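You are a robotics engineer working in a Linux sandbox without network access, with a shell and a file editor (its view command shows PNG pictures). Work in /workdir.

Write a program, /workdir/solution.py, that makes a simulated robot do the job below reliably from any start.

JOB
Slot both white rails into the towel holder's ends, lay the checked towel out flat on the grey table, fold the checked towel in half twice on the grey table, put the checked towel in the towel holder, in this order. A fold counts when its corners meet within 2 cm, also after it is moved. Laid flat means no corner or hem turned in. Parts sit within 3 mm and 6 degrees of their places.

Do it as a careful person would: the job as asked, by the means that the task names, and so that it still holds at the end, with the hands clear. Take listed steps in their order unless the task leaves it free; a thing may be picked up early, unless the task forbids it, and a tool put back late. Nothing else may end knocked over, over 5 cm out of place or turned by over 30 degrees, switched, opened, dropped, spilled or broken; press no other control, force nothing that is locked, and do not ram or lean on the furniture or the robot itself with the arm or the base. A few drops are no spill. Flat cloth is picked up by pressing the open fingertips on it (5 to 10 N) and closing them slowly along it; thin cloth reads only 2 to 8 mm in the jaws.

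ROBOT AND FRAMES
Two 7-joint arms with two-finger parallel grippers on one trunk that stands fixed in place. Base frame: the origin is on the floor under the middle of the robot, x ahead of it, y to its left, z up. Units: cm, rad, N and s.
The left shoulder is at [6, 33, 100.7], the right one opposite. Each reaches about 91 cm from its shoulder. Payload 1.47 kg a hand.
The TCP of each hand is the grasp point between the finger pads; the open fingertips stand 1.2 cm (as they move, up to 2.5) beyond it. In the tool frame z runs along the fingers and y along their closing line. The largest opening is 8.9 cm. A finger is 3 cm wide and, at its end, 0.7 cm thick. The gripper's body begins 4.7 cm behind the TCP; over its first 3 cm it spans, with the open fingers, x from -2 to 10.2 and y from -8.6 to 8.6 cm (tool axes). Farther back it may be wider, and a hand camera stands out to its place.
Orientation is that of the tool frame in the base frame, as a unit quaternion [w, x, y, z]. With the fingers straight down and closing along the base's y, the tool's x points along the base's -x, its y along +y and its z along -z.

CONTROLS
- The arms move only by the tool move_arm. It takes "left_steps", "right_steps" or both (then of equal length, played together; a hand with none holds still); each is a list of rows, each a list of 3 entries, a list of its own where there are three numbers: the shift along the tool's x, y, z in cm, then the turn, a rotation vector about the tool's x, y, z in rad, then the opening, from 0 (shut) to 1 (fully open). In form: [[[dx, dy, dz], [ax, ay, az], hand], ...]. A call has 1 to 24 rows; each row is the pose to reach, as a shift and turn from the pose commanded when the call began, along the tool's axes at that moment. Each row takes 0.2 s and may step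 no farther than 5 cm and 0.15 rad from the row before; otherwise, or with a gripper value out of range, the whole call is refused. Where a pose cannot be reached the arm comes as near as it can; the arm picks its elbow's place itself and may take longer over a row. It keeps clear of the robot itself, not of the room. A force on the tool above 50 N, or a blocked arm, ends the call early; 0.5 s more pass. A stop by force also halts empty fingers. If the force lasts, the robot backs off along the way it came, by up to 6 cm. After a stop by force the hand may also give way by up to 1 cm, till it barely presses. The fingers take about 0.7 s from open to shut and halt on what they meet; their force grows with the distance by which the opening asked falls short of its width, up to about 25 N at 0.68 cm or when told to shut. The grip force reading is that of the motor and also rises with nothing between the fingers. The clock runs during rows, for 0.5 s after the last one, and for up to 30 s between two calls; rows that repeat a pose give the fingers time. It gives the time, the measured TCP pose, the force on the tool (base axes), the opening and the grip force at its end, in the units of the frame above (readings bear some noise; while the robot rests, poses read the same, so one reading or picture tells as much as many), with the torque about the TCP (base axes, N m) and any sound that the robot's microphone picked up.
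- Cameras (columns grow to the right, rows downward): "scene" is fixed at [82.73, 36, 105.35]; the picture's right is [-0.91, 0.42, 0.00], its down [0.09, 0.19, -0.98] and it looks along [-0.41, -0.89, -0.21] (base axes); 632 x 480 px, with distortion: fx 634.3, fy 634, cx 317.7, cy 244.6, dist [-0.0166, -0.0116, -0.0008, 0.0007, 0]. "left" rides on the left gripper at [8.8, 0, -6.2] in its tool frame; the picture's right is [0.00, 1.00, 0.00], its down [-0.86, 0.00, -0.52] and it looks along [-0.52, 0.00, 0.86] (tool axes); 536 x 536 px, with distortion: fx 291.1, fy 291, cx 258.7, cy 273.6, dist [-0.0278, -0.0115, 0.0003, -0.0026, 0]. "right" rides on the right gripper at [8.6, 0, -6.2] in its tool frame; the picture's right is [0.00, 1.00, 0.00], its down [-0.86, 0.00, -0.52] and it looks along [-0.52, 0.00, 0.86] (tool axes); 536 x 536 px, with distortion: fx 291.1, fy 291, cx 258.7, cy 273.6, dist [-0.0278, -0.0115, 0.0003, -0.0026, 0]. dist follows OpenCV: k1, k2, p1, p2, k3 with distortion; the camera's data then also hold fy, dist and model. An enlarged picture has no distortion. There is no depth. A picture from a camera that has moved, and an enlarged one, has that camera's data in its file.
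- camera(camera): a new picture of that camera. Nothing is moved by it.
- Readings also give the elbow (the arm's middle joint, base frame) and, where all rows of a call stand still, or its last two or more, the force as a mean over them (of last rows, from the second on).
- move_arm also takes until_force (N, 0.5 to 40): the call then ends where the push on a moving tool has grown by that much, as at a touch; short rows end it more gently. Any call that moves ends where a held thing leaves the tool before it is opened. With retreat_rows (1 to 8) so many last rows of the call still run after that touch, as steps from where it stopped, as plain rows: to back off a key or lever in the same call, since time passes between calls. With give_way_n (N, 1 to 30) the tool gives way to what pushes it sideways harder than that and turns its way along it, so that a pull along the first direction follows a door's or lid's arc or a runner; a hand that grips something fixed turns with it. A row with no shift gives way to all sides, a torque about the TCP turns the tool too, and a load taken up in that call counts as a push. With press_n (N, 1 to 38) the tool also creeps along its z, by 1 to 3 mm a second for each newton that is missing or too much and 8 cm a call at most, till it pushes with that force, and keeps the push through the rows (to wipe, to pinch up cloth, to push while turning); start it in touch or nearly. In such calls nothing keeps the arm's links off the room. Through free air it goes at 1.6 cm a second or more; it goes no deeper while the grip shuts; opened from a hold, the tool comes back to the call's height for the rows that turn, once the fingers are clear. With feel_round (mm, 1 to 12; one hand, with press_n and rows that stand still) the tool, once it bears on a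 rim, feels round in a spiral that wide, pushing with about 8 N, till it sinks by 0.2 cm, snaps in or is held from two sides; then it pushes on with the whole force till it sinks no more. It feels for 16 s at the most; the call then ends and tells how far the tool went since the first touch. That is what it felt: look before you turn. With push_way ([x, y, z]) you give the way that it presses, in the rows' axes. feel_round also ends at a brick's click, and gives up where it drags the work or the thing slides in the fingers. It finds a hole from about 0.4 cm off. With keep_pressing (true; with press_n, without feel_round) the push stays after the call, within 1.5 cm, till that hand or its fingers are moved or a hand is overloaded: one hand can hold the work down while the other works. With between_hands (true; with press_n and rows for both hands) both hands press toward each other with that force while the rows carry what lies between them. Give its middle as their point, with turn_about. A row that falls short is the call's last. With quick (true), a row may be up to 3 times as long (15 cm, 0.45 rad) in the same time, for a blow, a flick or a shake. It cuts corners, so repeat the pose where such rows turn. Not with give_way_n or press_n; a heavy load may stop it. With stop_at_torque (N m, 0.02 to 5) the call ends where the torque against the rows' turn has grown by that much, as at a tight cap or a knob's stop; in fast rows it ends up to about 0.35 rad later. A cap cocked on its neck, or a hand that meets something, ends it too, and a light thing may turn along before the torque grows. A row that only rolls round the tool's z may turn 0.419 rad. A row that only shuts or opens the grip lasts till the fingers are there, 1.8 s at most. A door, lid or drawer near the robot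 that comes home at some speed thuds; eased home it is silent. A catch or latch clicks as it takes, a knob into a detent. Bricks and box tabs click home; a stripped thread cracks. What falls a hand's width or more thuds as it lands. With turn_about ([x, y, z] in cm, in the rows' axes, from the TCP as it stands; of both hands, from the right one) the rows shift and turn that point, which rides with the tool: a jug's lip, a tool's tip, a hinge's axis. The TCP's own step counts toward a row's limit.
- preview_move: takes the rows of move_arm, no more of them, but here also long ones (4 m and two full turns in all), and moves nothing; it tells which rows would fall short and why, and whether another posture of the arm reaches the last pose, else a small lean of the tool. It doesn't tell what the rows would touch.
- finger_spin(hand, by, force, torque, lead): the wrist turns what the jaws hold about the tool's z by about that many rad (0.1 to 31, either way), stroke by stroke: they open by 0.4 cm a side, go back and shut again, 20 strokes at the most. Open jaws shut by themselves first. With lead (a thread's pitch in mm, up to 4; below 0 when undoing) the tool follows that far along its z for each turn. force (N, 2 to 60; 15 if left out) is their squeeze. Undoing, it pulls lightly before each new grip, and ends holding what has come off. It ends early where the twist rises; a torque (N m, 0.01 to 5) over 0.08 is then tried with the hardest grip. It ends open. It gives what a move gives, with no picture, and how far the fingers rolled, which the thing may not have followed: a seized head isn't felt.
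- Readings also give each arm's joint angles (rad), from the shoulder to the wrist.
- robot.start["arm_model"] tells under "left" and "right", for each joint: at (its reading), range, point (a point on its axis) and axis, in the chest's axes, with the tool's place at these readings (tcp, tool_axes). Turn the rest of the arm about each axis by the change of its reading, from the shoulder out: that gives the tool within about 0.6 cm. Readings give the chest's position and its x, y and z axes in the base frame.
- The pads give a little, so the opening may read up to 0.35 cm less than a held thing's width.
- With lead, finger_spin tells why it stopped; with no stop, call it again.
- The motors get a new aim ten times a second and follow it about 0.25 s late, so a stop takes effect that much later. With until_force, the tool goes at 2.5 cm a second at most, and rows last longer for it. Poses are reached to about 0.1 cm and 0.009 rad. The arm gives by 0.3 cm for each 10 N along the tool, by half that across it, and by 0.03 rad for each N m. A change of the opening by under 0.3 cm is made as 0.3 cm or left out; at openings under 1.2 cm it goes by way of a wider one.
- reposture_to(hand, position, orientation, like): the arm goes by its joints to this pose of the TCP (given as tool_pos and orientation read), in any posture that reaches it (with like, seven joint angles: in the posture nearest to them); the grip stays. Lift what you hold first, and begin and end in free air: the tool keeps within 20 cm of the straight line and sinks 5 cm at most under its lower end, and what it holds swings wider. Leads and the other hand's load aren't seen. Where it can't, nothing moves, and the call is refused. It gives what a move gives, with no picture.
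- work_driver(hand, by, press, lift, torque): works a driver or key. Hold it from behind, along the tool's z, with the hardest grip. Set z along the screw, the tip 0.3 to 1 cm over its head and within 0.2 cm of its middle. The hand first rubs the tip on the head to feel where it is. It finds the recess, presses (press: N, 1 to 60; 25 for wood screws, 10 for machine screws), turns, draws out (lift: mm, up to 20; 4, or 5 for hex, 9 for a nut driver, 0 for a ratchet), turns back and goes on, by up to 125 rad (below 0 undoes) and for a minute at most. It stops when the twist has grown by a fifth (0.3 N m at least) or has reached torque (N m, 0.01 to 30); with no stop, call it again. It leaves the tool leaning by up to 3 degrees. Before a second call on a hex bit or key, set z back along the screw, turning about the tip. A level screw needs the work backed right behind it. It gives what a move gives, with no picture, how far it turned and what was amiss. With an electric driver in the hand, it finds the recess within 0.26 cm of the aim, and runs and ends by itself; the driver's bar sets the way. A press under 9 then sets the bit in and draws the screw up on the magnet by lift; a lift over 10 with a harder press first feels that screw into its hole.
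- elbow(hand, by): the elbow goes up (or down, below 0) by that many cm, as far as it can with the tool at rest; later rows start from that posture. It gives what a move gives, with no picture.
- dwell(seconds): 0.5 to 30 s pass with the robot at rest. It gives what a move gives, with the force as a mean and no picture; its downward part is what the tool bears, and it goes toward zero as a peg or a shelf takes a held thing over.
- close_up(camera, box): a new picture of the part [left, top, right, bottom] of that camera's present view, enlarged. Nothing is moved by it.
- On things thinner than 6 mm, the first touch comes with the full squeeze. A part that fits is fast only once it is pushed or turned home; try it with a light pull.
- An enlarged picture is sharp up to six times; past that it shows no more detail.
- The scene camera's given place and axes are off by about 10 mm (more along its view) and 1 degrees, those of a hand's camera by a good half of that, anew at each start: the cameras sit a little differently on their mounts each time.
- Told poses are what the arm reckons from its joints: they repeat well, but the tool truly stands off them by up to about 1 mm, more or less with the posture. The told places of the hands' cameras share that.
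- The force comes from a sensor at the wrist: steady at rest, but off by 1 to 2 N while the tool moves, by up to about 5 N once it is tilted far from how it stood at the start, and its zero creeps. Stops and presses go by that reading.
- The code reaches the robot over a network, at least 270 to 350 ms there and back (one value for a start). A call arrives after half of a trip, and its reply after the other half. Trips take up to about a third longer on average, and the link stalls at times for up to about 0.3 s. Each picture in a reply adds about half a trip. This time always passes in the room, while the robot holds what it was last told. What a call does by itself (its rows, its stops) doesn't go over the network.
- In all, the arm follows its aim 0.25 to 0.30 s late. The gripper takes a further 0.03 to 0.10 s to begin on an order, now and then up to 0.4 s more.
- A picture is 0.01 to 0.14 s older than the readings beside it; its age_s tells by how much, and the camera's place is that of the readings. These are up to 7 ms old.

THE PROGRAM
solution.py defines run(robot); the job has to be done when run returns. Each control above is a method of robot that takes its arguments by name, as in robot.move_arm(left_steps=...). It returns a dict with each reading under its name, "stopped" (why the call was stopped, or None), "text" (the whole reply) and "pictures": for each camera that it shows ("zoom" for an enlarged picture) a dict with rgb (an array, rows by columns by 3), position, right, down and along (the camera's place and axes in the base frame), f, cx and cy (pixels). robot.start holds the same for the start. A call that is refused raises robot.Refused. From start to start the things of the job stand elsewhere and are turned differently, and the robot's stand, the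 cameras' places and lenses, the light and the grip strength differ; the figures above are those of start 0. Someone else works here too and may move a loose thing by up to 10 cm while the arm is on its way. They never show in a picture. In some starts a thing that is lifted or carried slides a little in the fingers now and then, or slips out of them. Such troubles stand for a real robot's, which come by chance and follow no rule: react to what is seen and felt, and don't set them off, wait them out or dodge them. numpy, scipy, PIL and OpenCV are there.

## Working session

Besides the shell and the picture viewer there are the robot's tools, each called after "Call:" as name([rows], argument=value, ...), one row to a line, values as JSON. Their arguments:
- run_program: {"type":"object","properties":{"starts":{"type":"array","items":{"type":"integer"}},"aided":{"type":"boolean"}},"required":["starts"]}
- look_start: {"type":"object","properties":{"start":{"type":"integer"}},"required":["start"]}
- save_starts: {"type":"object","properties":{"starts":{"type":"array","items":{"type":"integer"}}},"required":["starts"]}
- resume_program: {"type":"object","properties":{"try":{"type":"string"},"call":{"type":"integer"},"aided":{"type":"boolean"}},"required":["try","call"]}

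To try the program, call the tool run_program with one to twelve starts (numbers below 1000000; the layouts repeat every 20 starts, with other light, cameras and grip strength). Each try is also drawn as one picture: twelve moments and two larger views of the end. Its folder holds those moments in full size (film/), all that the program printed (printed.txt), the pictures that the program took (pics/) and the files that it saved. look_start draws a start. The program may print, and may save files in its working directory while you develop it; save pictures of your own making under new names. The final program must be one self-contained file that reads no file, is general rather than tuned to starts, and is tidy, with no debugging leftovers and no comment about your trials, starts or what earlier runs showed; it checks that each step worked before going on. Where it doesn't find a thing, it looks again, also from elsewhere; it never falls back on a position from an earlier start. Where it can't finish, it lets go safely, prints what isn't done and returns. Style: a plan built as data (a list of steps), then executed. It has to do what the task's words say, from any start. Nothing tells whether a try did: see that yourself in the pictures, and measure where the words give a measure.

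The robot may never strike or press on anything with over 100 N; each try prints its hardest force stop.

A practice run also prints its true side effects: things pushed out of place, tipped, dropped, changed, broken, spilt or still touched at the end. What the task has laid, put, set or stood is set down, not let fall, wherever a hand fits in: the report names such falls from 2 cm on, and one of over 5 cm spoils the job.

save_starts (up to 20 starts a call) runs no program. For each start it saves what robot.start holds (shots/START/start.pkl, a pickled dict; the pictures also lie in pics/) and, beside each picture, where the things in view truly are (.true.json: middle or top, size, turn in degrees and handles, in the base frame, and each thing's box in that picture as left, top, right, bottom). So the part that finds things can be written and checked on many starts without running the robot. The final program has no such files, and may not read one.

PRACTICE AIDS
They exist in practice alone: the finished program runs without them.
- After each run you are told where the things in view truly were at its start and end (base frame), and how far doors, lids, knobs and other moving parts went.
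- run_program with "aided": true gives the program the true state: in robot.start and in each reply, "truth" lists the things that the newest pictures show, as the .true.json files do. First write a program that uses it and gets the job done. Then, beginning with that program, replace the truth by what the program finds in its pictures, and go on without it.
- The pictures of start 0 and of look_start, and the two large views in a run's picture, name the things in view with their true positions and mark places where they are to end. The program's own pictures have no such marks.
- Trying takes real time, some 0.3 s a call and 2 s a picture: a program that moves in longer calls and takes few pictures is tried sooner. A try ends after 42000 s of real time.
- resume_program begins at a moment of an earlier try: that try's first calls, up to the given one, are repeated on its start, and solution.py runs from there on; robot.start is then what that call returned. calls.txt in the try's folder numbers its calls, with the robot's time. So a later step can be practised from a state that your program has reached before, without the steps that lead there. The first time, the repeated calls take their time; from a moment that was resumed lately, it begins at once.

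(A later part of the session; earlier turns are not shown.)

```bash
cd /workdir; cat src/60_towel.py; cat dev/h6.py dev/log.py dev/build.sh
```

```text
# ---------------------------------------------------------------- spreading the towel

SIDE = {"left": 1, "right": -1}
PRESS = 7.0
CORNER_GAP = 4.2
HOVER_Z = TABLE_Z + 9
CORNER_DROP = 53.0
HANG_Z = TABLE_Z + 50
HEM_INSET, SIDE_INSET = 1.4, 3.0
CLOSEST_LOW, CLOSEST_HIGH = 22.0, 13.0


class TowelHands:
    """The ways in which the hands take cloth up and let it go."""

    def __init__(self, arms):
        self.arms = arms

    @staticmethod
    def pair(spot, half, z, turn, gap=0.0, lean=0.0):
        """Both hands side by side across a spot, their fingertips at height z and leant so far ahead."""
        return {hand: fingertips_at(hand, at_height(spot.at(0, SIDE[hand] * half), z), spot.angle + turn, gap,
                                    lean * heading(spot.angle)) for hand in HANDS}

    def work_jaws(self, gaps, shifts, **options):
        """Takes the jaws through these openings; each hand's shift is shared out over the way from open to shut."""
        start = {hand: (self.arms.pos(hand), self.arms.axes(hand)) for hand in shifts}
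        self.arms.play([{hand: (pos + at_height(shifts[hand], 0) * (gap - gaps[0]) / (gaps[-1] - gaps[0]), axes, gap)
                         for hand, (pos, axes) in start.items()} for gap in gaps], **options)

    def touch(self, places, gap, **descent):
        """Sets the open fingertips on the cloth. places maps hands to a point and a yaw."""
        def over(z):
            return {hand: fingertips_at(hand, at_height(point, z), yaw, gap) for hand, (point, yaw) in places.items()}

        self.arms.go(over(HOVER_Z), rest=1)
        self.arms.go(over(TABLE_Z + 0.4), step=1.2, **descent)

    def gather(self, hands, gap, shifts=None):
        """Presses the fingertips down and closes them along the cloth."""
        arms = self.arms
        self.work_jaws([gap, *np.linspace(gap, 1.4, 6), 0.0], shifts or dict.fromkeys(hands, (0, 0)), press_n=PRESS)
        log("pinch", [(hand, arms.fingertips(hand), arms.width(hand), arms.force(hand)[2], arms.here(hand).lean) for hand in hands])
        if min(arms.width(hand) for hand in hands) < 0.17:
            self.release(hands, gap, shifts and {hand: -shift for hand, shift in shifts.items()})
            raise Missed("a pinch caught too little cloth")
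        arms.holding |= set(hands)

    def pinch(self, places, gap, shifts=None, **descent):
        self.touch(places, gap, **descent)
        self.gather(list(places), gap, shifts)

    def move(self, *legs, **options):
        """Moves with cloth in the jaws, and makes sure that it is still there."""
        whole_way = self.arms.go(*legs, **options)
        log("  moved", self.arms.readings["t"], [(hand, self.arms.fingertips(hand), self.arms.width(hand)) for hand in sorted(self.arms.holding)])
        if any(self.arms.width(hand) < 0.07 for hand in self.arms.holding):
            raise Slipped("the towel has left the jaws")
        return whole_way

    def release(self, hands, gap=CORNER_GAP, shifts=None, **options):
        self.arms.holding -= set(hands)
        self.work_jaws([0.0, *np.linspace(1.5, gap, 4), gap], shifts or dict.fromkeys(hands, (0, 0)), **options)
        self.raise_hands(hands)

    def raise_hands(self, hands, z=HOVER_Z + 6):
        arms = self.arms
        arms.go({hand: arms.shifted(hand, np.array([0, 0, max(0.0, z - arms.fingertips(hand)[2])])) for hand in hands})

    def span(self):
        return np.linalg.norm(self.arms.fingertips("left") - self.arms.fingertips("right"))

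    def tauten(self, spot, z, widest):
        """Draws the hands apart till the cloth between them pulls; gives half of a span that is just short of that."""
        self.move(self.pair(spot, widest, z, PI), step=0.5, until_force=4)
        log("taut", self.span(), self.arms.force("left"), self.arms.force("right"))
        return self.span() / 2 - 0.5

    def shake(self, way):
        """Shakes the hanging towel this way and back, so that corners caught in its folds fall out."""
        start = {hand: (self.arms.pos(hand), self.arms.axes(hand)) for hand in self.arms.holding}
        truth('scene')
        self.arms.play([{hand: (pos + at_height(swing * way, 0), axes, 0.0) for hand, (pos, axes) in start.items()}
                        for swing in (10, 0) * 4 + (0,) * 6], quick=True)
        truth('scene')


class Spreader(TowelHands):
    """Finds the towel, opens it out and lays it flat."""

    def __init__(self, arms, eye):
        super().__init__(arms)
        self.eye = eye
        self.holder = self.table = self.lane = self.where = self.trail = self.tail = self.cloth = None
        self.strung_out = False

    def survey(self, holder):
        """Finds the towel and the free part of the table, and chooses the lane in which it is to lie."""
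        middle = np.array([52.0, holder.centre[1] + 40])
        views = [self.eye.look(middle + [0, aside], 55) for aside in (-10, 14)]
        self.holder, self.table = holder, Table(views, middle, holder)
        self.lane = self.table.find_spot(np.radians(np.arange(-24, 25, 4)), (24, 24, 17, 17), (9, 33, 21, 21),
                                         ((22, 12), (22, -12)))
        self.where = self.lane.centre

    def observe(self, distance=46, z=CLOTH_Z):
        """The whole towel as seen from above; it is looked for all round where it was last."""
        self.arms.go({"left": PARKED["left"]})
        others = [self.lane.centre, self.holder.centre[:2], self.lane.at(-10, 25), self.lane.at(20), self.lane.at(-20)]
        for _ in range(8):
            try:
                view = self.eye.look(self.where, distance)
                cloth = Cloth(view, self.where, z)
                dump("cloth", (view, self.where))
            except Trouble:
                if not others:
                    raise
                self.where, distance = others.pop(0), 55
                continue
            self.where = cloth.centre
            if cloth.whole:
                self.cloth = cloth
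                log("cloth", cloth.centre, cloth.area, [round(c.flaw, 1) for c in cloth.corners()[:4]])
                return cloth
            distance = min(distance + 5, 58)
        raise Trouble("the towel could not be brought into view")

    def glance(self, point):
        """The towel near a point, seen from the right while the left hand holds it."""
        self.arms.go({"right": fingertips_at("right", at_height(point + [0, -2], TABLE_Z + 22), PI / 2, FULL_GAP)}, rest=1)
        view = self.eye.snap()
        dump("cloth", (view, point))
        return Cloth(view, point)

    def corner_grips(self, hand, corner, depth):
        """The ways to pinch a corner, each a cost, a point and a yaw. The jaws close along an edge, as the weave runs."""
        for (along, across), half_turns in itertools.product((corner.edges, corner.edges[::-1]), (0, 1)):
            point = corner.tip + depth * (SIDE_INSET * along + HEM_INSET * across)
            yaw = nearest_turn(angle_of(along) - PI / 2 + half_turns * PI, easy_yaw(hand, point), 2 * PI)
            aim = fingertips_at(hand, at_height(point, TABLE_Z), yaw, CORNER_GAP)
            tight = 1 - self.table.room(Spot(point, yaw).border(10.5, 4, 7.5, 7.5), for_hand=True).min()
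            far = stretch(hand, aim.pos, orientation(yaw, aim.lean)) - WRIST_RANGE
            yield (0.15 * (yaw - easy_yaw(hand, point))**2 + 1.5 * np.linalg.norm(aim.lean)**2 + max(tight, 0) +
                   max(far, 0) + max(2 - self.table.room(point), 0)), point, yaw

    def pinch_corner(self, hand, corners, look_again):
        """Pinches the handiest of the corners; after a miss it looks again and reaches deeper."""
        for depth in (1.1, 1.4, 1.7):
            _, point, yaw = min(((2 * corner.flaw + cost, point, yaw) for corner in corners or look_again()
                                 for cost, point, yaw in self.corner_grips(hand, corner, depth)), key=lambda way: way[0])
            with contextlib.suppress(Missed):
                return self.pinch({hand: (point, yaw)}, CORNER_GAP)
            corners = None
        raise Trouble("the towel's corner cannot be pinched")

    def tips(self, hand, point, z):
        return {hand: fingertips_at(hand, at_height(point, z), self.lane.angle + PI, 0.0)}

    def nearest(self, ahead, half, least):
        """The place along the lane, no nearer than ahead, that keeps both hands so far from their shoulders."""
        while any(np.linalg.norm(self.lane.at(ahead, SIDE[hand] * half) - SHOULDER[hand][:2]) < least for hand in HANDS):
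            ahead += 1
        return ahead

    def fetch(self, cloth):
        """Brings a towel that has fallen in or by the holder back to the lane."""
        arms = self.arms
        points, depth = cloth.chart.points[cloth.mask], ndimage.distance_transform_edt(cloth.mask)[cloth.mask]
        to_rim = abs((abs(self.holder.to_local(at_height(points, TABLE_Z))[:, :2]) - HOLDER_SIZE[:2] / 2).max(1))
        point = points[np.argmax(np.minimum(depth * cloth.chart.cell, 4) + np.minimum(to_rim, 8))]
        self.pinch({"right": (point, closing_yaw("right", point, heading(self.holder.angle)))}, 6.0, until_force=5)
        self.move({"right": arms.shifted("right", np.array([0, 0, 45]))}, self.tips("right", self.lane.at(12, -5), TABLE_Z + 45), step=3)
        self.put_down()

    def heap_corners(self):
        """The corners of the towel as it lies. If it has been strung out, the end that hung lowest is a true one."""
        cloth = self.observe()
        if (abs(self.holder.to_local(at_height(cloth.centre, TABLE_Z))[:2]) < HOLDER_SIZE[:2] / 2 + 6).all():
            self.fetch(cloth)
            cloth = self.observe()
        self.arms.go({"right": PARKED["right"]})
        tail = [cloth.tip_toward(-heading(self.lane.angle))]
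        return tail if self.strung_out else cloth.corners() or tail

    def find_tail(self):
        self.tail = self.glance(self.trail.at(-29)).tip_toward(-heading(self.trail.angle))
        log("tail", self.tail.tip, self.tail.flaw, np.linalg.norm(self.tail.tip - self.trail.centre))
        truth()
        return [self.tail]

    def hang_by_corner(self):
        """Hangs the towel from a corner, and lowers it so that the opposite corner brushes along the table."""
        self.pinch_corner("left", None, self.heap_corners)
        self.strung_out = False
        self.trail = line = Spot(self.lane.at(-9, -3), self.lane.angle + 1.1).moved(26)
        self.move({"left": self.arms.shifted("left", np.array([0, 0, 12]))},
                  self.tips("left", line.at(-39), TABLE_Z + CORNER_DROP + 3), step=3, rest=1)
        self.shake(-outward("left", line.at(-39)))
        self.move(self.tips("left", line.at(-37), TABLE_Z + CORNER_DROP), self.tips("left", line.at(-22), TABLE_Z + CORNER_DROP - 6),
                  self.tips("left", line.centre, TABLE_Z + 28), step=2.5)
        if np.linalg.norm(self.find_tail()[0].tip - line.centre) < 21:
            raise Trouble("the towel does not hang to its full length")

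    def stretch_diagonal(self):
        """Takes the opposite corner too, and stretches the towel so that the other two corners hang apart."""
        spot = self.lane.moved(self.nearest(-21, 11, CLOSEST_LOW) + 15)
        self.pinch_corner("right", [self.tail], self.find_tail)
        self.move({"right": self.arms.shifted("right", np.array([0, 0, 8]))}, self.pair(spot, 18, TABLE_Z + 32, PI), step=3)
        half = self.tauten(spot, TABLE_Z + 32, 26)
        self.move(self.pair(spot.moved(9), half, TABLE_Z + 30, PI), step=2, rest=3)
        self.move(self.pair(spot.moved(7), half, TABLE_Z + 27, PI), self.pair(spot.moved(-3), half, TABLE_Z + 22, PI),
                  self.pair(spot.moved(-14), half, TABLE_Z + 11, PI), step=2.5)
        self.move(self.tips("right", spot.at(-15, -11), TABLE_Z + 2), step=2.5)
        self.release(["right"])
        self.where = spot.at(3, half - 16)

    def next_corners(self):
        cloth = self.glance(self.where)
        corners = [corner for corner in cloth.corners() if np.linalg.norm(corner.tip - self.where) < 10]
        truth()
        log("next corner", [(c.tip, c.flaw) for c in cloth.corners()[:3]], self.where)
        if not corners:
            raise Trouble("no corner lies beside the held one")
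        return corners

    def lay_roughly(self):
        """Takes the corner next to the left hand's, and lays the towel down so that its other end lies open."""
        self.pinch_corner("right", None, self.next_corners)
        self.move({"right": self.arms.shifted("right", np.array([0, 0, 10]))}, self.pair(self.lane.moved(-5), 10.5, TABLE_Z + 22, PI), step=3)
        self.lay_back(self.hang_by_hem(10.5))

    def hang_by_hem(self, half):
        """Lifts the towel clear by both hands, stretches it and shakes it out; gives half the hands' span."""
        spot = self.lane.moved(-8)
        self.move(self.pair(spot, half, HANG_Z, PI), step=3)
        half = self.tauten(spot, HANG_Z, 14.5)
        self.move(self.pair(spot, half, HANG_Z, PI))
        self.shake(-heading(spot.angle))
        return half

    def lay_back(self, half):
        """Lays the hanging towel down toward the robot; what does not fit in the lane piles up at its near end."""
        lane = self.lane
        start = max(ahead for ahead in range(-20, 27) if all(
            np.linalg.norm(lane.at(ahead, SIDE[hand] * half) - SHOULDER[hand][:2]) < 78 for hand in HANDS))
        run = min(start - 21 - self.nearest(-26, half, CLOSEST_LOW), 36.5)
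        path = [(start - 1, 46.5), (start - 15, 38.5), (start - 15 - run, 38.5 - run), (start - 15 - run + min(36.5 - run, 6), 2)]
        self.move(self.pair(lane.moved(start), half, HANG_Z, PI), step=2.5, rest=3)
        truth('scene')
        self.move(*[self.pair(lane.moved(ahead), half, TABLE_Z + height, PI) for ahead, height in path], step=2.5)
        self.release(HANDS)
        self.where = lane.at(start - 12 - run / 2)

    def lay_away(self, half):
        """Lays the hanging towel down away from the robot, in the direction in which the held hem points."""
        start = self.nearest(-32, half, CLOSEST_HIGH)
        end = max(start + 51, 22)

        def along(*path):
            return [self.pair(self.lane.moved(ahead), half, TABLE_Z + height, PI) for ahead, height in path]

        self.move(*along((start, HANG_Z - TABLE_Z)), step=2, rest=3)
        truth('scene')
        self.move(*along((start + 2, 46.5), (start + 12, 41), (end - 4, 2.5)), step=2.5)
        self.move(*along((end, 0.6)), step=1.2)
        self.release(HANDS, shifts={hand: SIDE[hand] * CORNER_GAP / 2 * left_of(heading(self.lane.angle)) for hand in HANDS})
        self.where = self.lane.at(end - 22)

    def relay(self, cloth):
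        """Lifts the towel by its far end. If that is an open hem it is laid out; else it is turned end for end."""
        corners = {hand: cloth.tip_toward(heading(self.lane.angle + SIDE[hand] * PI / 4)) for hand in HANDS}
        across = corners["left"].tip - corners["right"].tip
        spot = Spot((corners["left"].tip + corners["right"].tip) / 2, angle_of(across) - PI / 2)
        if np.linalg.norm(across) < 25 or math.cos(spot.angle - self.lane.angle) < 0.8:
            raise Trouble("the towel's far end does not lie open")
        edges = {hand: corners[hand].edges[::-SIDE[hand]] for hand in HANDS}
        is_hem = np.linalg.norm(across) < TOWEL_WIDTH + 1.5 and all(
            corners[hand].flaw < TRUE_CORNER and abs(edges[hand][0] @ unit(across)) > 0.85 for hand in HANDS)
        log("far end", is_hem, np.linalg.norm(across), [(c.tip, c.flaw) for c in corners.values()])
        places, shifts = {}, {}
        for hand in HANDS:
            hem, side = edges[hand] if is_hem else (-SIDE[hand] * unit(across), -heading(spot.angle))
            point = corners[hand].tip + (SIDE_INSET * hem + HEM_INSET * side if is_hem else 4 * corners[hand].inward)
            places[hand], shifts[hand] = (point, angle_of(hem) - SIDE[hand] * PI / 2), is_hem * CORNER_GAP / 2 * hem
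        self.arms.go(self.pair(spot, np.linalg.norm(across) / 2, HOVER_Z + 12, PI, CORNER_GAP))
        self.pinch(places, CORNER_GAP, shifts=shifts)
        half = min(self.span() / 2, 11)
        self.move(self.pair(spot.moved(-5), half, TABLE_Z + 12, PI), step=3)
        (self.lay_away if is_hem else self.lay_back)(self.hang_by_hem(half))

    def is_flat(self, cloth):
        corners, stray = cloth.quadrangle()
        sides = np.linalg.norm(corners - np.roll(corners, -1, 0), axis=1)
        log("flat?", sides, stray, cloth.area / (TOWEL_LENGTH * TOWEL_WIDTH), corners.ravel())
        return stray < 1.1 and (abs(sides - [TOWEL_LENGTH, TOWEL_WIDTH] * 2) < [1.3, 2.2] * 2).all()

    def lay_flat(self):
        """Lays the towel down again and again, till it is seen to be flat."""
        for _ in range(6):
            cloth = self.observe()
            truth()
            if self.is_flat(cloth):
                return
            with contextlib.suppress(Missed):
                self.relay(cloth)
        raise Trouble("the towel does not come to lie flat")

    def put_down(self):
        """Frees the hands. If one still holds the towel, it strings it out along the lane, away from the robot."""
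        arms = self.arms
        keepers = [hand for hand in HANDS if hand in arms.holding and arms.width(hand) > 0.07][:1]
        arms.holding = set(keepers)
        others = [hand for hand in HANDS if hand not in keepers]
        self.release(others)
        arms.go({hand: PARKED[hand] for hand in others})
        self.where = self.lane.centre
        start = self.nearest(-27, 0, CLOSEST_LOW)
        for hand in keepers:
            reach = max(ahead for ahead in range(-20, 21) if np.linalg.norm(self.lane.at(ahead) - SHOULDER[hand][:2]) < 82)
            with contextlib.suppress(Slipped):
                self.move(self.tips(hand, self.lane.at(start), TABLE_Z + CORNER_DROP + 3), step=3, rest=3)
                self.move(self.tips(hand, self.lane.at(start + 10), TABLE_Z + 46), self.tips(hand, self.lane.at(reach), TABLE_Z + 2.5), step=2.5)
                self.strung_out = True
            self.release([hand])


def zoom_on(point, half=60):
    arms = _ARMS[0]
    pic = arms.robot.start['pictures']['scene']
    u, v = View(pic, np.zeros(6)).project(np.asarray(point, float)[None])[0]
    u, v = np.clip(u, half + 1, 630 - half), np.clip(v, half + 1, 478 - half)
    arms.call('close_up', camera='scene', box=[int(u - half), int(v - half), int(u + half), int(v + half)])
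def mock_stow(fo, **var):
    arms = fo.arms
    SCOOP.update(var); log('MOCK', SCOOP)
    fo.scoop()
    edge, length = fo.open_edge()
    turn, drop = closing_yaw("right", edge.centre, heading(edge.angle)) - edge.angle, length - SCOOP["depth"]
    def at(spot, z, lean=0.0):
        return {"right": fingertips_at("right", at_height(spot.centre, z), spot.angle + turn, 0.0, lean * heading(spot.angle))}
    fo.move(at(edge.moved(SCOOP["depth"] + 4), TABLE_Z + 9), at(edge.moved(length - 2), TABLE_Z + drop + 6), step=2)
    end = edge.moved(SCOOP["depth"])
    fo.move(at(end.moved(drop + 8), TABLE_Z + drop + 6), step=2.5, rest=3)
    truth('scene'); zoom_on(arms.fingertips('right') - [0, 0, 9], 120)
    fo.move(at(end.moved(drop + 7), TABLE_Z + drop + 3.2), at(end.moved(drop - 4), TABLE_Z + drop - 2, SCOOP["lean"] / 3),
            at(end.moved(3), TABLE_Z + SCOOP["end_height"] + 2, SCOOP["lean"]), at(end, TABLE_Z + SCOOP["end_height"], SCOOP["lean"]), step=2)
    truth('scene')
    fo.withdraw(["right"], 2.5)
    fo.check(99, 99, TABLE_Z + 0.8)
def run(robot):
    k = layout(robot)
    SEED.update([dict(lift=4, pin=False, gap=4.8), dict(lift=7, pin=True, gap=4.8), dict(lift=7, pin=False, gap=5.6)][k % 3])
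    log('VARIANT', k, SEED)
    arms = Arms(robot)
    plan = [replace(s, tries=min(s.tries, 2)) for s in make_plan(arms) if 'rail' not in s.name and 'holder again' not in s.name]
    plan = [replace(s, tries=1) if 'fold' in s.name or 'new middle' in s.name else s for s in plan]
    fo = _ARMS[4]
    plan = plan[:[s.name for s in plan].index('take up the folded towel')] + [
        Step('mock closed', partial(mock_stow, fo, side=-1, depth=(4.4, 5.5)[k % 2]), partial(park, arms), None, 1),
        Step('mock hem', partial(mock_stow, fo, side=1, depth=(4.4, 5.5)[k // 2 % 2]), partial(park, arms), None, 1)]
    print([s.name for s in execute(plan)])


import pickle
LOG = open('log.txt', 'w')
np.set_printoptions(precision=2, suppress=True, linewidth=250, legacy='1.25')
def _r(a): return round(a, 2) if isinstance(a, float) else [_r(b) for b in a] if isinstance(a, (list, tuple)) else a
def log(*a):
    if a and a[0] is not None: print(*map(_r, a), file=LOG, flush=True)
_N = [0]
_KINDS = (View, Body, Spot, Table, Chart, Corner)
def _plain(o):
    if isinstance(o, (list, tuple)): return [_plain(b) for b in o]
    if isinstance(o, _KINDS): return dict({k: _plain(v) for k, v in o.__dict__.items()}, _class=type(o).__name__)
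    return o
def _unplain(o):
    if isinstance(o, list): return [_unplain(b) for b in o]
    if isinstance(o, dict) and '_class' in o:
        x = object.__new__(globals()[o['_class']]); x.__dict__.update({k: _unplain(v) for k, v in o.items() if k != '_class'}); return x
    return o
def dump(name, o):
    _N[0] += 1; pickle.dump(_plain(o), open(f'dump_{_N[0]:02d}_{name}.pkl', 'wb'))
_ARMS = []
_STATE = ['mount', 'holder', 'held', 'filled', 'table', 'lane', 'where', 'tail', 'strung_out', 'trail', 'landing', 'crease', 'half', 'flap']
def keep(*things): _ARMS[:] = things
def begin(step):
    t = _ARMS[0].readings['t']
    log('STEP', step.name, t)
    pickle.dump([{k: _plain(v) for k, v in x.__dict__.items() if k in _STATE} for x in _ARMS[1:]], open(f'state_{t:06.1f}.pkl', 'wb'))
def restore(state):
    for x, d in zip(_ARMS[1:], state): x.__dict__.update({k: _unplain(v) for k, v in d.items()})
def truth(cam='right'):
    r = _ARMS[0].call('camera', camera=cam) if cam == 'scene' else _ARMS[0].readings
    t = [t for t in r.get('truth', []) if t['name'] == 'checked towel']
    if t:
        C = np.array(t[0]['own_corners'])
        log('   TRUTH', (C - [*C.mean(0)[:2], 74]).round(1).tolist(), C.mean(0)[:2], t[0]['lies_open'], t[0]['top_z'], 'pairs', np.array([np.linalg.norm(C[i] - C[j]) for i, j in ((0, 3), (1, 2), (0, 1), (3, 2), (0, 2), (1, 3))]).round(1))
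        return C
#!/bin/bash
# build.sh [dev files appended] | final
cd /workdir
if [ "$1" == final ]; then cat src/*.py | grep -v -E '^\s*(log|dump|truth)\(' > solution.py; else cat src/*.py dev/log.py $@ > solution.py; fi
python3 -c "import ast;ast.parse(open('solution.py').read())"; date
```

```bash
cd /workdir; cat dev/show.sh; for d in runs/050_*; do echo "=== $d"; grep -E "VARIANT" $d/log.txt; awk '/STEP pinch its middle/{f=1} f' $d/log.txt | grep -E "STEP|TRUTH|folded|TROUBLE|pinch" | cut -c1-230 | head -32; done | head -190
```

```text
#!/bin/bash
# show.sh rundir [exclude-regex]
grep -v -E "spotted|guess|${2:-zzzz}" /workdir/runs/$1/log.txt | sed 's/array//g; s/[][()]//g; s/,//g' | tr -s ' ' | cut -c1-200
=== runs/050_start120
VARIANT 0 {'lift': 4, 'pin': False, 'gap': 4.8}
STEP pinch its middle 432.4
pinch [['left', array([58.36,  3.64, 74.13]), 0.22, 7.4, array([ 0.01, -0.  ])], ['right', array([ 57.91, -25.37,  74.15]), 0.44, 6.9, array([0., 0.])]]
   TRUTH [[21.6, -17.0, 0.2], [21.7, 16.0, 0.2], [-21.5, 17.2, 0.1], [-21.9, -16.3, 0.1]] [ 58.27 -10.92] 0.92 76.1 pairs [43.5 43.2 33.  33.5 55.  54.3]
STEP fold it in half 449.8
   TRUTH [[0.1, -16.6, 3.9], [1.0, 15.9, 4.0], [-0.2, 16.9, 4.2], [-0.9, -16.3, 3.8]] [ 57.6  -10.73] 0.06 101.6 pairs [ 1.   1.6 32.5 33.2 33.5 32.3]
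   TRUTH [[13.4, -10.2, 4.9], [-12.1, 10.5, 4.5], [-13.7, 10.2, 4.7], [12.3, -10.6, 4.7]] [65.78 -2.73] 0.08 102.4 pairs [ 1.2  1.6 32.8 33.3 33.9 32.3]
STEP see that the first fold meets 470.6
folded [33.56 23.74 33.37 23.59] 0.61 [33.95, 24.04] [ 72.71 -19.48  46.93   2.    31.83 -16.32  57.57 -37.57]
   TRUTH [[13.2, -10.6, 0.5], [-12.4, 10.7, 0.4], [-13.4, 10.5, 0.1], [12.8, -10.5, 0.1]] [59.65 -8.98] 0.52 75.5 pairs [ 0.6  1.1 33.3 33.6 34.  32.9]
STEP pinch its new middle 480.7
pinch [['right', array([ 46.07, -25.45,  74.19]), 0.44, 6.7, array([ 0., -0.])]]
pinch [['left', array([ 58.7 , -10.21,  74.29]), 0.59, 7.4, array([ 0.  , -0.01])]]
   TRUTH [[11.7, -9.5, 0.4], [-11.0, 9.7, 0.5], [-12.1, 9.5, 0.1], [11.4, -9.6, 0.1]] [59.2  -9.98] 0.44 79.5 pairs [ 0.4  1.2 29.7 30.3 30.5 29.6]
STEP fold it in half again 507.7
   TRUTH [[0.5, -0.1, 3.9], [-0.2, 0.4, 4.2], [-0.4, -0.1, 3.5], [0.1, -0.2, 3.6]] [59.25 -9.3 ] 0.06 95.1 pairs [0.4 0.9 0.9 0.5 0.9 0.9]
   TRUTH [[0.9, 0.3, 4.7], [-0.6, 0.3, 4.8], [-0.3, -0.4, 3.9], [0.2, -0.2, 4.1]] [ 67.55 -11.15] 0.06 95.2 pairs [1.1 1.2 1.5 0.6 1.6 1.2]
STEP see that the second fold meets 525.9
folded [23.36 16.84 23.42 16.88] 0.4 [23.89, 17.12] [ 44.41   0.36  34.58 -20.83  49.86 -27.9   59.76  -6.68]
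   TRUTH [[0.2, 0.1, 0.6], [-0.9, 0.7, 0.1], [0.1, -0.3, 0.1], [0.4, -0.3, 0.3]] [59.45 -6.55] 0.26 75.7 pairs [0.5 1.4 1.3 0.4 0.6 1.7]
STEP mock closed 534.4
   TRUTH [[0.2, 0.1, 0.6], [-0.8, 0.7, 0.1], [0.1, -0.4, 0.1], [0.4, -0.3, 0.4]] [59.78 -6.17] 0.24 77.6 pairs [0.5 1.4 1.3 0.4 0.7 1.6]
   TRUTH [[1.3, 0.0, 5.3], [-2.0, -0.5, 4.0], [0.4, 0.1, 4.5], [0.4, 0.3, 4.2]] [62.02  0.98] 0.05 101.1 pairs [1.5 2.5 3.6 0.4 1.2 2.5]
   TRUTH [[0.3, 0.1, 0.6], [-1.2, -0.3, 0.1], [0.3, -0.0, 0.1], [0.5, 0.3, 0.3]] [59.57 -5.28] 0.24 77.6 pairs [0.4 1.5 1.6 0.4 0.5 1.8]
folded [23.5  16.96 23.15 16.51] 0.47 [24.21, 17.17] [ 44.72   1.88  35.09 -19.55  50.7  -26.18  59.78  -4.88]
   TRUTH [[0.3, 0.0, 0.6], [-1.2, -0.3, 0.1], [0.3, -0.0, 0.2], [0.5, 0.3, 0.3]] [59.57 -5.25] 0.26 76.3 pairs [0.5 1.5 1.6 0.5 0.4 1.8]
STEP mock hem 568.5
   TRUTH [[-0.0, -0.6, 3.3], [-0.8, -0.2, 0.1], [0.6, 0.3, 0.1], [0.2, 0.6, 0.4]] [58.65 -5.08] 0.24 77.3 pairs [3.2 1.4 3.3 0.5 3.4 1.3]
   TRUTH [[1.9, -1.1, 26.0], [-6.4, 0.8, 8.7], [2.2, 0.7, 24.8], [2.4, -0.3, 25.7]] [ 45.15 -28.97] 0.1 101.5 pairs [ 1.  18.3 19.3  1.3  2.2 19.2]
   TRUTH [[3.0, 2.7, 2.3], [-9.6, -7.8, 0.1], [3.5, 2.3, 0.1], [3.1, 2.7, 0.2]] [55.1  -7.62] 0.25 77.9 pairs [ 2.1 16.5 16.5  0.6  2.3 16.5]
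folded [23.35 17.55 22.94 17.07] 0.92 [24.23, 18.09] [ 43.33   0.54  33.99 -20.86  50.63 -26.46  59.39  -5.26]
   TRUTH [[3.2, 2.8, 0.7], [-10.4, -7.6, 0.1], [3.5, 2.1, 0.1], [3.5, 2.7, 0.2]] [55.85 -7.7 ] 0.26 77.5 pairs [ 0.6 16.9 17.1  0.6  1.  17.3]
=== runs/050_start121
VARIANT 1 {'lift': 7, 'pin': True, 'gap': 4.8}
STEP pinch its middle 437.5
pinch [['left', array([47.87, -3.79, 74.16]), 0.44, 7.2, array([0.01, 0.  ])], ['right', array([ 49.03, -33.02,  74.12]), 0.24, 8.5, array([ 0., -0.])]]
   TRUTH [[-21.1, -17.7, 0.1], [-22.2, 15.8, 0.4], [21.0, 17.3, 0.4], [22.1, -15.3, 0.1]] [ 48.65 -18.38] 0.92 75.8 pairs [43.3 43.2 33.5 32.6 54.7 54.1]
STEP fold it in half 455.3
   TRUTH [[0.1, -16.8, 3.9], [-1.6, 15.9, 4.0], [0.6, 16.8, 3.6], [1.0, -15.9, 3.8]] [ 47.52 -18.3 ] 0.06 101.5 pairs [ 1.3  2.4 32.7 32.7 33.6 31.9]
   TRUTH [[11.4, -12.4, 4.9], [-11.9, 10.8, 4.4], [-10.8, 13.0, 4.1], [11.2, -11.4, 4.8]] [72.88 -8.25] 0.08 102.4 pairs [ 1.1  2.6 32.9 32.9 33.8 32. ]
TROUBLE OutOfReach('left hand out of reach, approached as far as the arm can: row 13 (row 13: the arm would meet the other arm; short by 1.7 cm and 0.035 rad)')
=== runs/050_start123
VARIANT 3 {'lift': 4, 'pin': False, 'gap': 4.8}
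STEP pinch its middle 231.3
pinch [['left', array([46.19,  6.1 , 74.14]), 0.31, 7.1, array([ 0., -0.])], ['right', array([ 45.85, -22.92,  74.13]), 0.31, 7.4, array([0.01, 0.  ])]]
   TRUTH [[21.5, -17.1, 0.3], [21.8, 16.0, 0.2], [-21.4, 17.3, 0.3], [-21.8, -16.1, 0.1]] [46.12 -8.18] 0.91 77.0 pairs [43.3 43.2 33.1 33.4 55.  54.1]
STEP fold it in half 248.3
   TRUTH [[-0.1, -16.6, 4.0], [1.4, 16.0, 3.8], [-0.6, 16.8, 3.9], [-0.8, -16.2, 3.8]] [44.68 -8.05] 0.07 101.5 pairs [ 0.9  2.2 32.6 33.  33.5 32.2]
   TRUTH [[11.1, -12.8, 6.1], [-9.3, 12.9, 4.6], [-11.4, 12.6, 4.6], [9.7, -12.8, 5.1]] [82.53 -1.42] 0.08 102.3 pairs [ 1.7  2.1 32.8 33.  34.  32. ]
STEP see that the first fold meets 271.7
folded [33.92 23.54 33.07 23.58] 0.78 [33.94, 23.9] [ 87.04 -18.59  65.09   7.27  47.38  -8.24  68.76 -33.47]
   TRUTH [[11.0, -12.9, 0.5], [-10.4, 12.7, 0.4], [-11.1, 12.8, 0.1], [10.6, -12.6, 0.1]] [75.92 -5.7 ] 0.52 75.6 pairs [ 0.6  0.8 33.4 33.4 33.9 32.9]
STEP pinch its new middle 280.2
pinch [['right', array([ 59.64, -19.57,  74.2 ]), 0.53, 6.9, array([0.01, 0.  ])]]
pinch [['left', array([75.23, -7.48, 74.5 ]), 0.31, 8.7, array([ 0.3 , -0.18])]]
   TRUTH [[8.7, -11.1, 0.4], [-8.1, 11.0, 0.3], [-9.2, 11.7, 0.1], [8.6, -11.5, 0.1]] [76.7  -7.28] 0.43 79.3 pairs [ 0.5  1.3 27.8 29.2 29.  28. ]
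STEP fold it in half again 313.0
   TRUTH [[1.2, -0.7, 4.4], [-1.4, 1.1, 4.8], [0.1, -0.2, 3.1], [0.2, -0.2, 3.3]] [75.62 -6.1 ] 0.07 95.2 pairs [1.6 2.6 3.2 0.2 1.8 2.5]
   TRUTH [[2.3, -0.2, 5.4], [-2.7, -0.0, 5.8], [0.1, 0.0, 4.2], [0.2, 0.2, 4.4]] [58.27 -5.55] 0.07 95.6 pairs [2.4 3.2 5.  0.3 2.5 3.2]
STEP see that the second fold meets 331.6
folded [22.68 16.94 23.7  16.89] 0.62 [23.91, 17.2] [ 35.3    5.67  25.98 -15.    41.17 -22.48  50.88  -0.86]
   TRUTH [[0.2, -0.3, 0.7], [-1.4, 1.2, 0.1], [0.6, -0.5, 0.1], [0.7, -0.5, 0.3]] [50.33 -0.53] 0.26 75.7 pairs [0.7 2.6 2.3 0.2 0.7 2.7]
STEP mock closed 339.9
   TRUTH [[0.2, -0.3, 0.7], [-1.3, 1.2, 0.1], [0.6, -0.5, 0.1], [0.7, -0.5, 0.3]] [50.45 -0.33] 0.23 77.7 pairs [0.7 2.5 2.2 0.2 0.7 2.6]
   TRUTH [[1.4, 0.7, 5.5], [-2.9, -0.8, 2.2], [0.5, 0.2, 3.3], [1.0, 0.1, 3.7]] [52.9   8.05] 0.05 100.1 pairs [1.9 3.7 5.6 0.6 2.4 4.3]
   TRUTH [[0.5, -1.6, 0.7], [-1.8, 1.8, 0.1], [0.6, -0.1, 0.1], [0.9, -0.1, 0.3]] [50.85  0.8 ] 0.25 77.9 pairs [1.6 3.1 4.1 0.4 1.6 3.3]
folded [23.11 16.35 23.19 17.83] 0.61 [23.68, 17.84] [ 35.48   7.71  27.01 -13.8   41.9  -20.55  51.75   0.44]
   TRUTH [[0.5, -1.6, 0.7], [-1.8, 1.8, 0.1], [0.6, -0.1, 0.1], [0.9, -0.1, 0.2]] [50.85  0.8 ] 0.27 76.2 pairs [1.6 3.1 4.1 0.3 1.6 3.3]
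STEP mock hem 374.8
   TRUTH [[1.3, -1.6, 4.6], [-1.6, -0.6, 0.1], [-0.2, 1.1, 2.6], [0.6, 1.0, 2.3]] [47.83 -0.12] 0.22 78.6 pairs [3.5 3.3 5.4 0.9 3.7 3.5]
   TRUTH [[0.9, -0.5, 23.5], [-1.9, -0.2, 21.3], [0.3, 0.5, 22.2], [0.5, 0.2, 22.1]] [ 38.15 -23.7 ] 0.07 101.4 pairs [1.6 2.5 3.6 0.4 1.7 2.6]
   TRUTH [[1.6, 0.7, 1.1], [-4.0, -1.4, 0.1], [1.1, -0.4, 0.1], [1.2, 1.0, 0.1]] [48.15 -2.43] 0.25 79.0 pairs [1.1 5.3 6.2 1.4 1.6 5.8]
folded [23.19 17.23 23.19 17.24] 1.02 [24.07, 17.94] [ 35.74   6.94  23.55 -12.78  38.05 -22.1   50.25  -2.38]
   TRUTH [[1.6, 0.7, 0.7], [-4.2, -1.2, 0.1], [1.1, -0.5, 0.1], [1.4, 1.1, 0.1]] [48.45 -2.57] 0.26 76.6 pairs [0.7 5.4 6.2 1.6 1.4 6.1]
=== runs/050_start125
VARIANT 5 {'lift': 7, 'pin': False, 'gap': 5.6}
STEP pinch its middle 233.6
pinch [['left', array([60.59,  4.39, 74.12]), 0.4, 8.1, array([ 0.01, -0.  ])], ['right', array([ 56.02, -24.21,  74.11]), 0.32, 7.7, array([ 0., -0.])]]
   TRUTH [[18.7, -20.0, 0.2], [23.9, 12.5, 0.1], [-18.7, 20.4, 0.1], [-24.0, -12.8, 0.1]] [58.37 -9.88] 0.92 76.4 pairs [43.3 43.3 32.9 33.6 55.1 54.2]
STEP fold it in half 256.5
   TRUTH [[-2.2, -16.4, 4.2], [3.4, 15.7, 3.8], [1.6, 16.9, 3.8], [-2.9, -16.1, 4.0]] [57.67 -9.77] 0.06 101.7 pairs [ 0.8  2.2 32.6 33.3 33.5 32.4]
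   TRUTH [[13.0, -10.6, 5.6], [-11.6, 11.0, 4.4], [-13.6, 10.4, 4.4], [12.2, -10.8, 4.9]] [65.8  7. ] 0.08 102.6 pairs [ 1.1  2.1 32.8 33.4 33.9 32.3]
STEP see that the first fold meets 278.3
folded [33.38 23.38 33.3  23.49] 0.48 [33.83, 23.8] [ 72.8   -9.63  46.93  11.47  32.07  -6.57  57.81 -27.71]
   TRUTH [[12.8, -10.7, 0.4], [-12.6, 10.5, 0.3], [-13.1, 10.8, 0.1], [12.7, -10.6, 0.2]] [59.85  0.8 ] 0.52 75.2 pairs [ 0.2  0.6 33.1 33.5 33.7 32.9]
STEP pinch its new middle 289.2
pinch [['right', array([ 46.24, -15.71,  74.18]), 0.51, 6.1, array([-0.  ,  0.01])]]
pinch [['left', array([58.87, -0.66, 74.25]), 0.61, 7.3, array([ 0.01, -0.01])]]
   TRUTH [[11.0, -9.5, 0.4], [-10.4, 9.2, 0.4], [-11.5, 9.6, 0.1], [11.0, -9.4, 0.2]] [59.22 -0.72] 0.4 82.3 pairs [ 0.2  1.2 28.4 29.4 29.5 28.4]
STEP fold it in half again 323.8
   TRUTH [[0.4, -0.7, 4.4], [-0.7, 1.5, 6.0], [0.1, -0.3, 3.7], [0.2, -0.5, 3.8]] [59.8  1. ] 0.06 95.0 pairs [0.7 3.  2.9 0.2 0.9 3.1]
   TRUTH [[1.1, -0.5, 5.1], [-1.6, 1.3, 6.6], [0.1, -0.4, 4.2], [0.5, -0.4, 4.3]] [68.33  0.95] 0.06 95.5 pairs [1.  3.4 3.6 0.4 1.4 3.6]
STEP see that the second fold meets 341.8
folded [22.87 17.05 24.   16.62] 0.79 [24.25, 17.18] [ 45.62  11.01  35.97  -9.72  51.31 -17.15  61.03   4.79]
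   TRUTH [[0.4, -0.5, 0.5], [-1.7, 1.6, 0.1], [0.7, -0.5, 0.1], [0.7, -0.5, 0.4]] [60.42  4.72] 0.27 75.8 pairs [0.3 3.2 3.  0.3 0.5 3.2]
STEP mock closed 350.1
   TRUTH [[0.4, -0.5, 0.5], [-1.6, 1.5, 0.1], [0.7, -0.5, 0.1], [0.7, -0.5, 0.4]] [60.55  4.8 ] 0.23 77.4 pairs [0.3 3.  2.9 0.3 0.5 3.1]
   TRUTH [[1.9, 0.2, 6.6], [-3.1, -0.7, 3.2], [0.7, 0.2, 5.3], [0.6, 0.4, 5.1]] [64.22 13.03] 0.06 100.8 pairs [2.  4.4 6.1 0.3 1.8 4.3]
   TRUTH [[0.6, -0.9, 0.7], [-1.9, 2.1, 0.1], [0.6, -1.0, 0.1], [0.6, -0.3, 0.3]] [60.58  5.58] 0.25 78.2 pairs [0.7 4.  4.  0.7 0.6 3.5]
folded [23.54 16.4  23.44 17.8 ] 0.76 [24.25, 18.08] [ 45.12  12.84  36.65  -9.13  51.56 -15.96  61.28   5.37]
   TRUTH [[0.6, -0.9, 0.7], [-1.9, 2.1, 0.1], [0.6, -1.0, 0.1], [0.6, -0.2, 0.3]] [60.58  5.6 ] 0.27 76.4 pairs [0.8 4.  4.  0.8 0.6 3.4]
STEP mock hem 384.2
   TRUTH [[0.7, -0.6, 1.0], [-2.7, 1.0, 1.5], [1.2, -0.5, 0.2], [0.9, 0.1, 0.5]] [59.23  5.9 ] 0.24 78.5 pairs [0.9 4.4 3.8 0.7 0.9 3.8]
   TRUTH [[2.9, -0.8, 24.3], [-2.2, -2.6, 9.0], [-1.9, 3.1, 23.1], [1.2, 0.2, 23.2]] [ 45.25 -17.23] 0.1 101.4 pairs [ 2.2 15.2 16.2  4.2  6.2 14.9]
   TRUTH [[2.9, 2.4, 0.3], [-9.5, -5.8, 0.7], [3.5, 0.4, 0.1], [3.0, 2.9, 0.1]] [56.57  2.17] 0.24 78.3 pairs [ 0.5 14.4 14.9  2.5  2.1 15.2]
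folded [24.18 17.87 22.73 15.45] 1.73 [24.84, 18.14] [ 46.06   9.65  34.6  -11.64  51.79 -16.52  60.61   4.43]
   TRUTH [[3.4, 2.2, 0.5], [-10.0, -5.5, 0.6], [3.1, 0.5, 0.1], [3.4, 2.7, 0.1]] [57.08  1.87] 0.25 78.3 pairs [ 0.6 14.4 15.5  2.2  1.8 15.7]
=== runs/050_start126
VARIANT 6 {'lift': 4, 'pin': False, 'gap': 4.8}
=== runs/050_start129
VARIANT 9 {'lift': 4, 'pin': False, 'gap': 4.8}
=== runs/050_start130
VARIANT 10 {'lift': 7, 'pin': True, 'gap': 4.8}
STEP pinch its middle 219.7
pinch [['left', array([53.17, -2.88, 74.13]), 0.23, 6.9, array([ 0.  , -0.01])], ['right', array([ 53.19, -31.84,  74.15]), 0.36, 7.1, array([ 0.  , -0.01])]]
   TRUTH [[21.8, -17.1, 0.2], [21.7, 16.3, 0.1], [-21.8, 17.2, 0.1], [-21.7, -16.5, 0.1]] [ 53.2  -17.23] 0.91 76.4 pairs [43.5 43.5 33.4 33.7 55.5 54.4]
STEP fold it in half 236.3
   TRUTH [[0.8, -17.0, 4.1], [0.4, 16.1, 3.7], [-0.9, 17.0, 3.8], [-0.4, -16.2, 3.9]] [ 52.35 -17.23] 0.07 101.6 pairs [ 1.4  1.6 33.1 33.2 34.  32.3]
   TRUTH [[10.9, -13.2, 5.1], [-9.4, 13.0, 4.3], [-11.2, 13.0, 4.4], [9.7, -12.9, 4.3]] [65.4  -2.33] 0.08 102.1 pairs [ 1.5  1.8 33.2 33.3 34.3 32.2]
STEP see that the first fold meets 256.6
folded [33.55 23.55 33.51 23.51] 1.25 [34.1, 24.0] [ 70.19 -20.27  48.61   5.42  30.69  -9.84  52.27 -35.48]
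   TRUTH [[11.0, -13.1, 0.4], [-10.5, 12.7, 0.4], [-11.2, 13.1, 0.1], [10.5, -12.7, 0.2]] [59.15 -7.4 ] 0.51 76.0 pairs [ 0.7  0.9 33.6 33.7 34.3 33. ]
STEP pinch its new middle 266.0
pinch [['right', array([ 43.06, -21.36,  74.17]), 0.49, 7.3, array([0.01, 0.01])]]
pinch [['left', array([58.29, -8.7 , 74.23]), 0.33, 6.9, array([ 0.01, -0.  ])]]
   TRUTH [[10.3, -11.2, 0.3], [-9.3, 11.3, 0.3], [-10.9, 11.9, 0.1], [10.0, -12.1, 0.1]] [58.12 -8.53] 0.43 82.3 pairs [ 1.   1.7 29.8 31.8 31.4 30.3]
STEP fold it in half again 299.6
   TRUTH [[4.8, 3.8, 4.0], [4.2, 3.8, 3.9], [-6.6, 2.1, 0.1], [-2.5, -9.6, 0.1]] [ 54.28 -11.48] 0.1 95.1 pairs [15.7 11.6  0.6 12.4 12.2 15.5]
   TRUTH [[5.8, 7.0, 4.6], [4.1, 6.9, 4.4], [-7.2, -1.4, 0.1], [-2.8, -12.5, 0.2]] [58.88 -7.  ] 0.12 95.1 pairs [21.8 14.7  1.7 11.9 16.1 21. ]
STEP see that the second fold meets 316.9
folded [25.55 22.59 23.44 16.75] 3.63 [26.77, 23.36] [ 41.3   11.83  30.17 -11.16  50.63 -20.73  55.06   2.29]
   TRUTH [[1.9, 8.6, 0.4], [1.1, 8.2, 0.1], [-2.7, -5.0, 0.1], [-0.2, -12.0, 0.1]] [53.82 -4.55] 0.31 77.9 pairs [20.7 13.7  0.9  7.4 14.4 20.2]
TROUBLE Trouble("the towel's corners do not meet")
=== runs/050_start131
VARIANT 11 {'lift': 7, 'pin': False, 'gap': 5.6}
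STEP pinch its middle 217.4
pinch [['left', array([58.51, -5.97, 74.1 ]), 0.36, 6.9, array([0.01, 0.  ])], ['right', array([ 58.07, -34.71,  74.04]), 0.31, 6.5, array([ 0.01, -0.  ])]]
   TRUTH [[21.6, -17.2, 0.3], [21.8, 15.9, 0.1], [-21.6, 17.5, 0.1], [-21.8, -16.1, 0.1]] [ 58.5  -20.17] 0.92 75.8 pairs [43.4 43.4 33.1 33.6 55.4 54.1]
STEP fold it in half 233.8
   TRUTH [[0.1, -16.8, 3.9], [1.7, 15.7, 3.8], [-0.4, 17.2, 3.8], [-1.4, -16.1, 3.8]] [ 57.5 -19.9] 0.06 101.6 pairs [ 1.7  2.6 32.5 33.3 34.  32. ]
   TRUTH [[13.0, -10.8, 5.0], [-10.6, 12.0, 4.4], [-13.4, 10.8, 4.4], [11.0, -12.0, 4.7]] [68.9  -5.85] 0.09 102.4 pairs [ 2.3  3.  32.8 33.4 34.2 32.2]
STEP see that the first fold meets 253.5
folded [33.67 23.55 33.34 23.65] 0.65 [33.96, 23.99] [ 74.33 -23.3   50.35   0.33  33.95 -16.57  57.62 -40.05]
   TRUTH [[12.2, -11.8, 0.7], [-11.5, 11.6, 0.3], [-12.4, 11.9, 0.1], [11.8, -11.7, 0.2]] [ 62.25 -11.6 ] 0.52 75.4 pairs [ 0.6  0.9 33.3 33.7 34.1 33. ]
STEP pinch its new middle 262.2
pinch [['right', array([ 47.17, -26.96,  74.1 ]), 0.48, 6.9, array([0., 0.])]]
pinch [['left', array([ 61.12, -12.91,  74.23]), 0.41, 6.7, array([ 0.01, -0.01])]]
   TRUTH [[10.3, -10.2, 0.5], [-9.5, 10.0, 0.3], [-10.9, 10.4, 0.1], [10.0, -10.2, 0.2]] [ 61.48 -12.95] 0.4 82.4 pairs [ 0.4  1.4 28.3 29.3 29.5 28.1]
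STEP fold it in half again 290.1
   TRUTH [[1.1, -0.7, 4.6], [-1.7, 1.4, 6.3], [0.2, -0.3, 3.7], [0.4, -0.3, 4.0]] [ 62.6  -11.78] 0.06 95.2 pairs [1.  3.6 3.9 0.4 1.3 3.5]
   TRUTH [[1.5, -0.2, 5.1], [-3.0, 0.4, 6.9], [0.5, -0.2, 4.2], [0.8, -0.1, 4.7]] [68.25 -9.35] 0.07 95.4 pairs [0.8 4.5 4.9 0.6 1.3 4.4]
STEP see that the second fold meets 307.1
folded [23.04 16.81 23.76 17.57] 1.1 [24.15, 17.82] [ 44.72   1.55  36.1  -19.82  51.11 -27.39  60.74  -5.67]
   TRUTH [[1.0, -0.1, 0.8], [-3.6, 0.7, 0.1], [1.2, -0.3, 0.1], [1.4, -0.3, 0.3]] [59.75 -5.4 ] 0.27 76.0 pairs [0.6 5.  4.8 0.2 0.8 5.1]
STEP mock closed 315.3
   TRUTH [[1.0, -0.1, 0.8], [-3.6, 0.8, 0.1], [1.2, -0.3, 0.1], [1.4, -0.2, 0.3]] [59.75 -5.45] 0.23 77.6 pairs [0.6 5.  4.8 0.2 0.8 5.1]
   TRUTH [[2.3, -0.0, 6.5], [-4.3, -0.8, 4.3], [1.0, 0.4, 5.1], [0.9, 0.5, 5.1]] [62.98  2.02] 0.05 101.0 pairs [2.  5.5 7.  0.1 2.  5.4]
   TRUTH [[1.4, -0.8, 0.7], [-3.6, 1.3, 0.1], [1.1, -0.5, 0.1], [1.1, 0.1, 0.3]] [60.3  -5.15] 0.25 78.2 pairs [0.9 5.  5.4 0.6 0.7 4.9]
folded [23.38 16.37 23.2  18.05] 0.7 [23.94, 18.22] [ 45.36   2.42  36.33 -19.15  51.17 -26.05  61.66  -5.36]
   TRUTH [[1.4, -0.8, 0.7], [-3.6, 1.3, 0.1], [1.1, -0.5, 0.1], [1.1, 0.1, 0.3]] [60.3  -5.15] 0.27 76.4 pairs [0.9 5.  5.4 0.6 0.7 4.9]
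STEP mock hem 348.4
   TRUTH [[1.6, -0.4, 2.1], [-3.2, 0.4, 0.3], [0.8, -0.3, 1.5], [0.8, 0.3, 1.7]] [58.95 -5.6 ] 0.24 77.5 pairs [1.1 4.2 5.3 0.6 1.1 4.3]
   TRUTH [[1.0, -0.2, 25.6], [-2.7, 0.4, 23.1], [1.2, -0.3, 24.6], [0.6, 0.0, 25.0]] [ 47.62 -29.02] 0.07 101.1 pairs [0.7 4.2 4.5 0.8 1.  3.8]
   TRUTH [[1.2, 0.9, 1.2], [-3.0, -1.0, 0.1], [1.3, -1.2, 0.1], [0.6, 1.2, 0.7]] [58.02 -6.32] 0.25 78.8 pairs [0.8 4.3 4.7 2.6 2.4 4.3]
folded [22.75 17.74 23.53 16.91] 0.95 [24.35, 17.78] [ 45.23   0.07  34.94 -20.22  50.95 -27.85  60.82  -6.49]
   TRUTH [[1.5, 0.7, 0.4], [-3.5, -0.3, 0.1], [0.6, -1.4, 0.1], [1.2, 1.0, 0.1]] [59.35 -6.6 ] 0.27 76.5 pairs [0.5 4.2 5.1 2.5 2.3 4.9]
=== runs/050_start133
VARIANT 13 {'lift': 7, 'pin': True, 'gap': 4.8}
STEP pinch its middle 232.5
pinch [['left', array([56.87, -9.23, 74.12]), 0.32, 7.1, array([0.01, 0.  ])], ['right', array([ 52.32, -37.89,  74.11]), 0.29, 7.5, array([0., 0.])]]
   TRUTH [[18.8, -20.4, 0.3], [23.8, 12.5, 0.1], [-18.7, 20.4, 0.1], [-24.0, -12.6, 0.1]] [ 54.58 -23.65] 0.92 75.8 pairs [43.5 43.2 33.3 33.5 55.4 54. ]
STEP fold it in half 248.4
   TRUTH [[-2.8, -16.6, 4.0], [3.4, 15.7, 3.7], [2.5, 16.8, 3.7], [-3.1, -16.0, 3.9]] [ 54.2  -23.65] 0.07 101.6 pairs [ 0.8  1.4 33.  33.3 33.9 32.4]
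   TRUTH [[12.8, -11.3, 7.1], [-11.4, 11.2, 5.4], [-13.1, 11.0, 5.1], [11.8, -10.9, 6.2]] [ 83.92 -15.5 ] 0.08 103.3 pairs [ 1.4  1.7 33.1 33.2 34.2 32.1]
STEP see that the first fold meets 271.1
folded [33.58 23.53 33.42 23.84] 0.55 [33.92, 24.04] [ 90.72 -31.54  64.66 -10.35  49.77 -28.57  75.5  -49.89]
   TRUTH [[13.3, -10.7, 0.5], [-12.7, 10.5, 0.2], [-13.2, 10.7, 0.1], [12.5, -10.7, 0.2]] [ 77.25 -21.15] 0.51 75.7 pairs [ 0.9  0.6 33.5 33.5 34.1 32.9]
STEP pinch its new middle 281.4
pinch [['right', array([ 63.94, -37.74,  74.15]), 0.44, 7.7, array([0.01, 0.01])]]
TROUBLE Trouble('stopped in row 17 (left hand): the arm was blocked; the commanded pose is now the measured one')
=== runs/050_start134
VARIANT 14 {'lift': 7, 'pin': False, 'gap': 5.6}
=== runs/050_start137
VARIANT 17 {'lift': 7, 'pin': False, 'gap': 5.6}
STEP pinch its middle 217.5
pinch [['left', array([46.96,  7.11, 74.11]), 0.23, 6.6, array([ 0.01, -0.  ])], ['right', array([ 46.86, -21.65,  74.13]), 0.36, 5.9, array([0., 0.])]]
   TRUTH [[21.6, -17.0, 0.2], [21.6, 16.1, 0.1], [-21.5, 17.2, 0.1], [-21.7, -16.4, 0.2]] [47.   -7.32] 0.92 76.3 pairs [43.3 43.1 33.1 33.6 55.  54.1]
STEP fold it in half 235.5
   TRUTH [[0.3, -16.7, 4.1], [0.5, 15.9, 4.0], [-0.0, 17.0, 4.1], [-0.7, -16.1, 3.8]] [46.32 -7.17] 0.07 101.6 pairs [ 1.2  1.2 32.6 33.1 33.7 32. ]
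```

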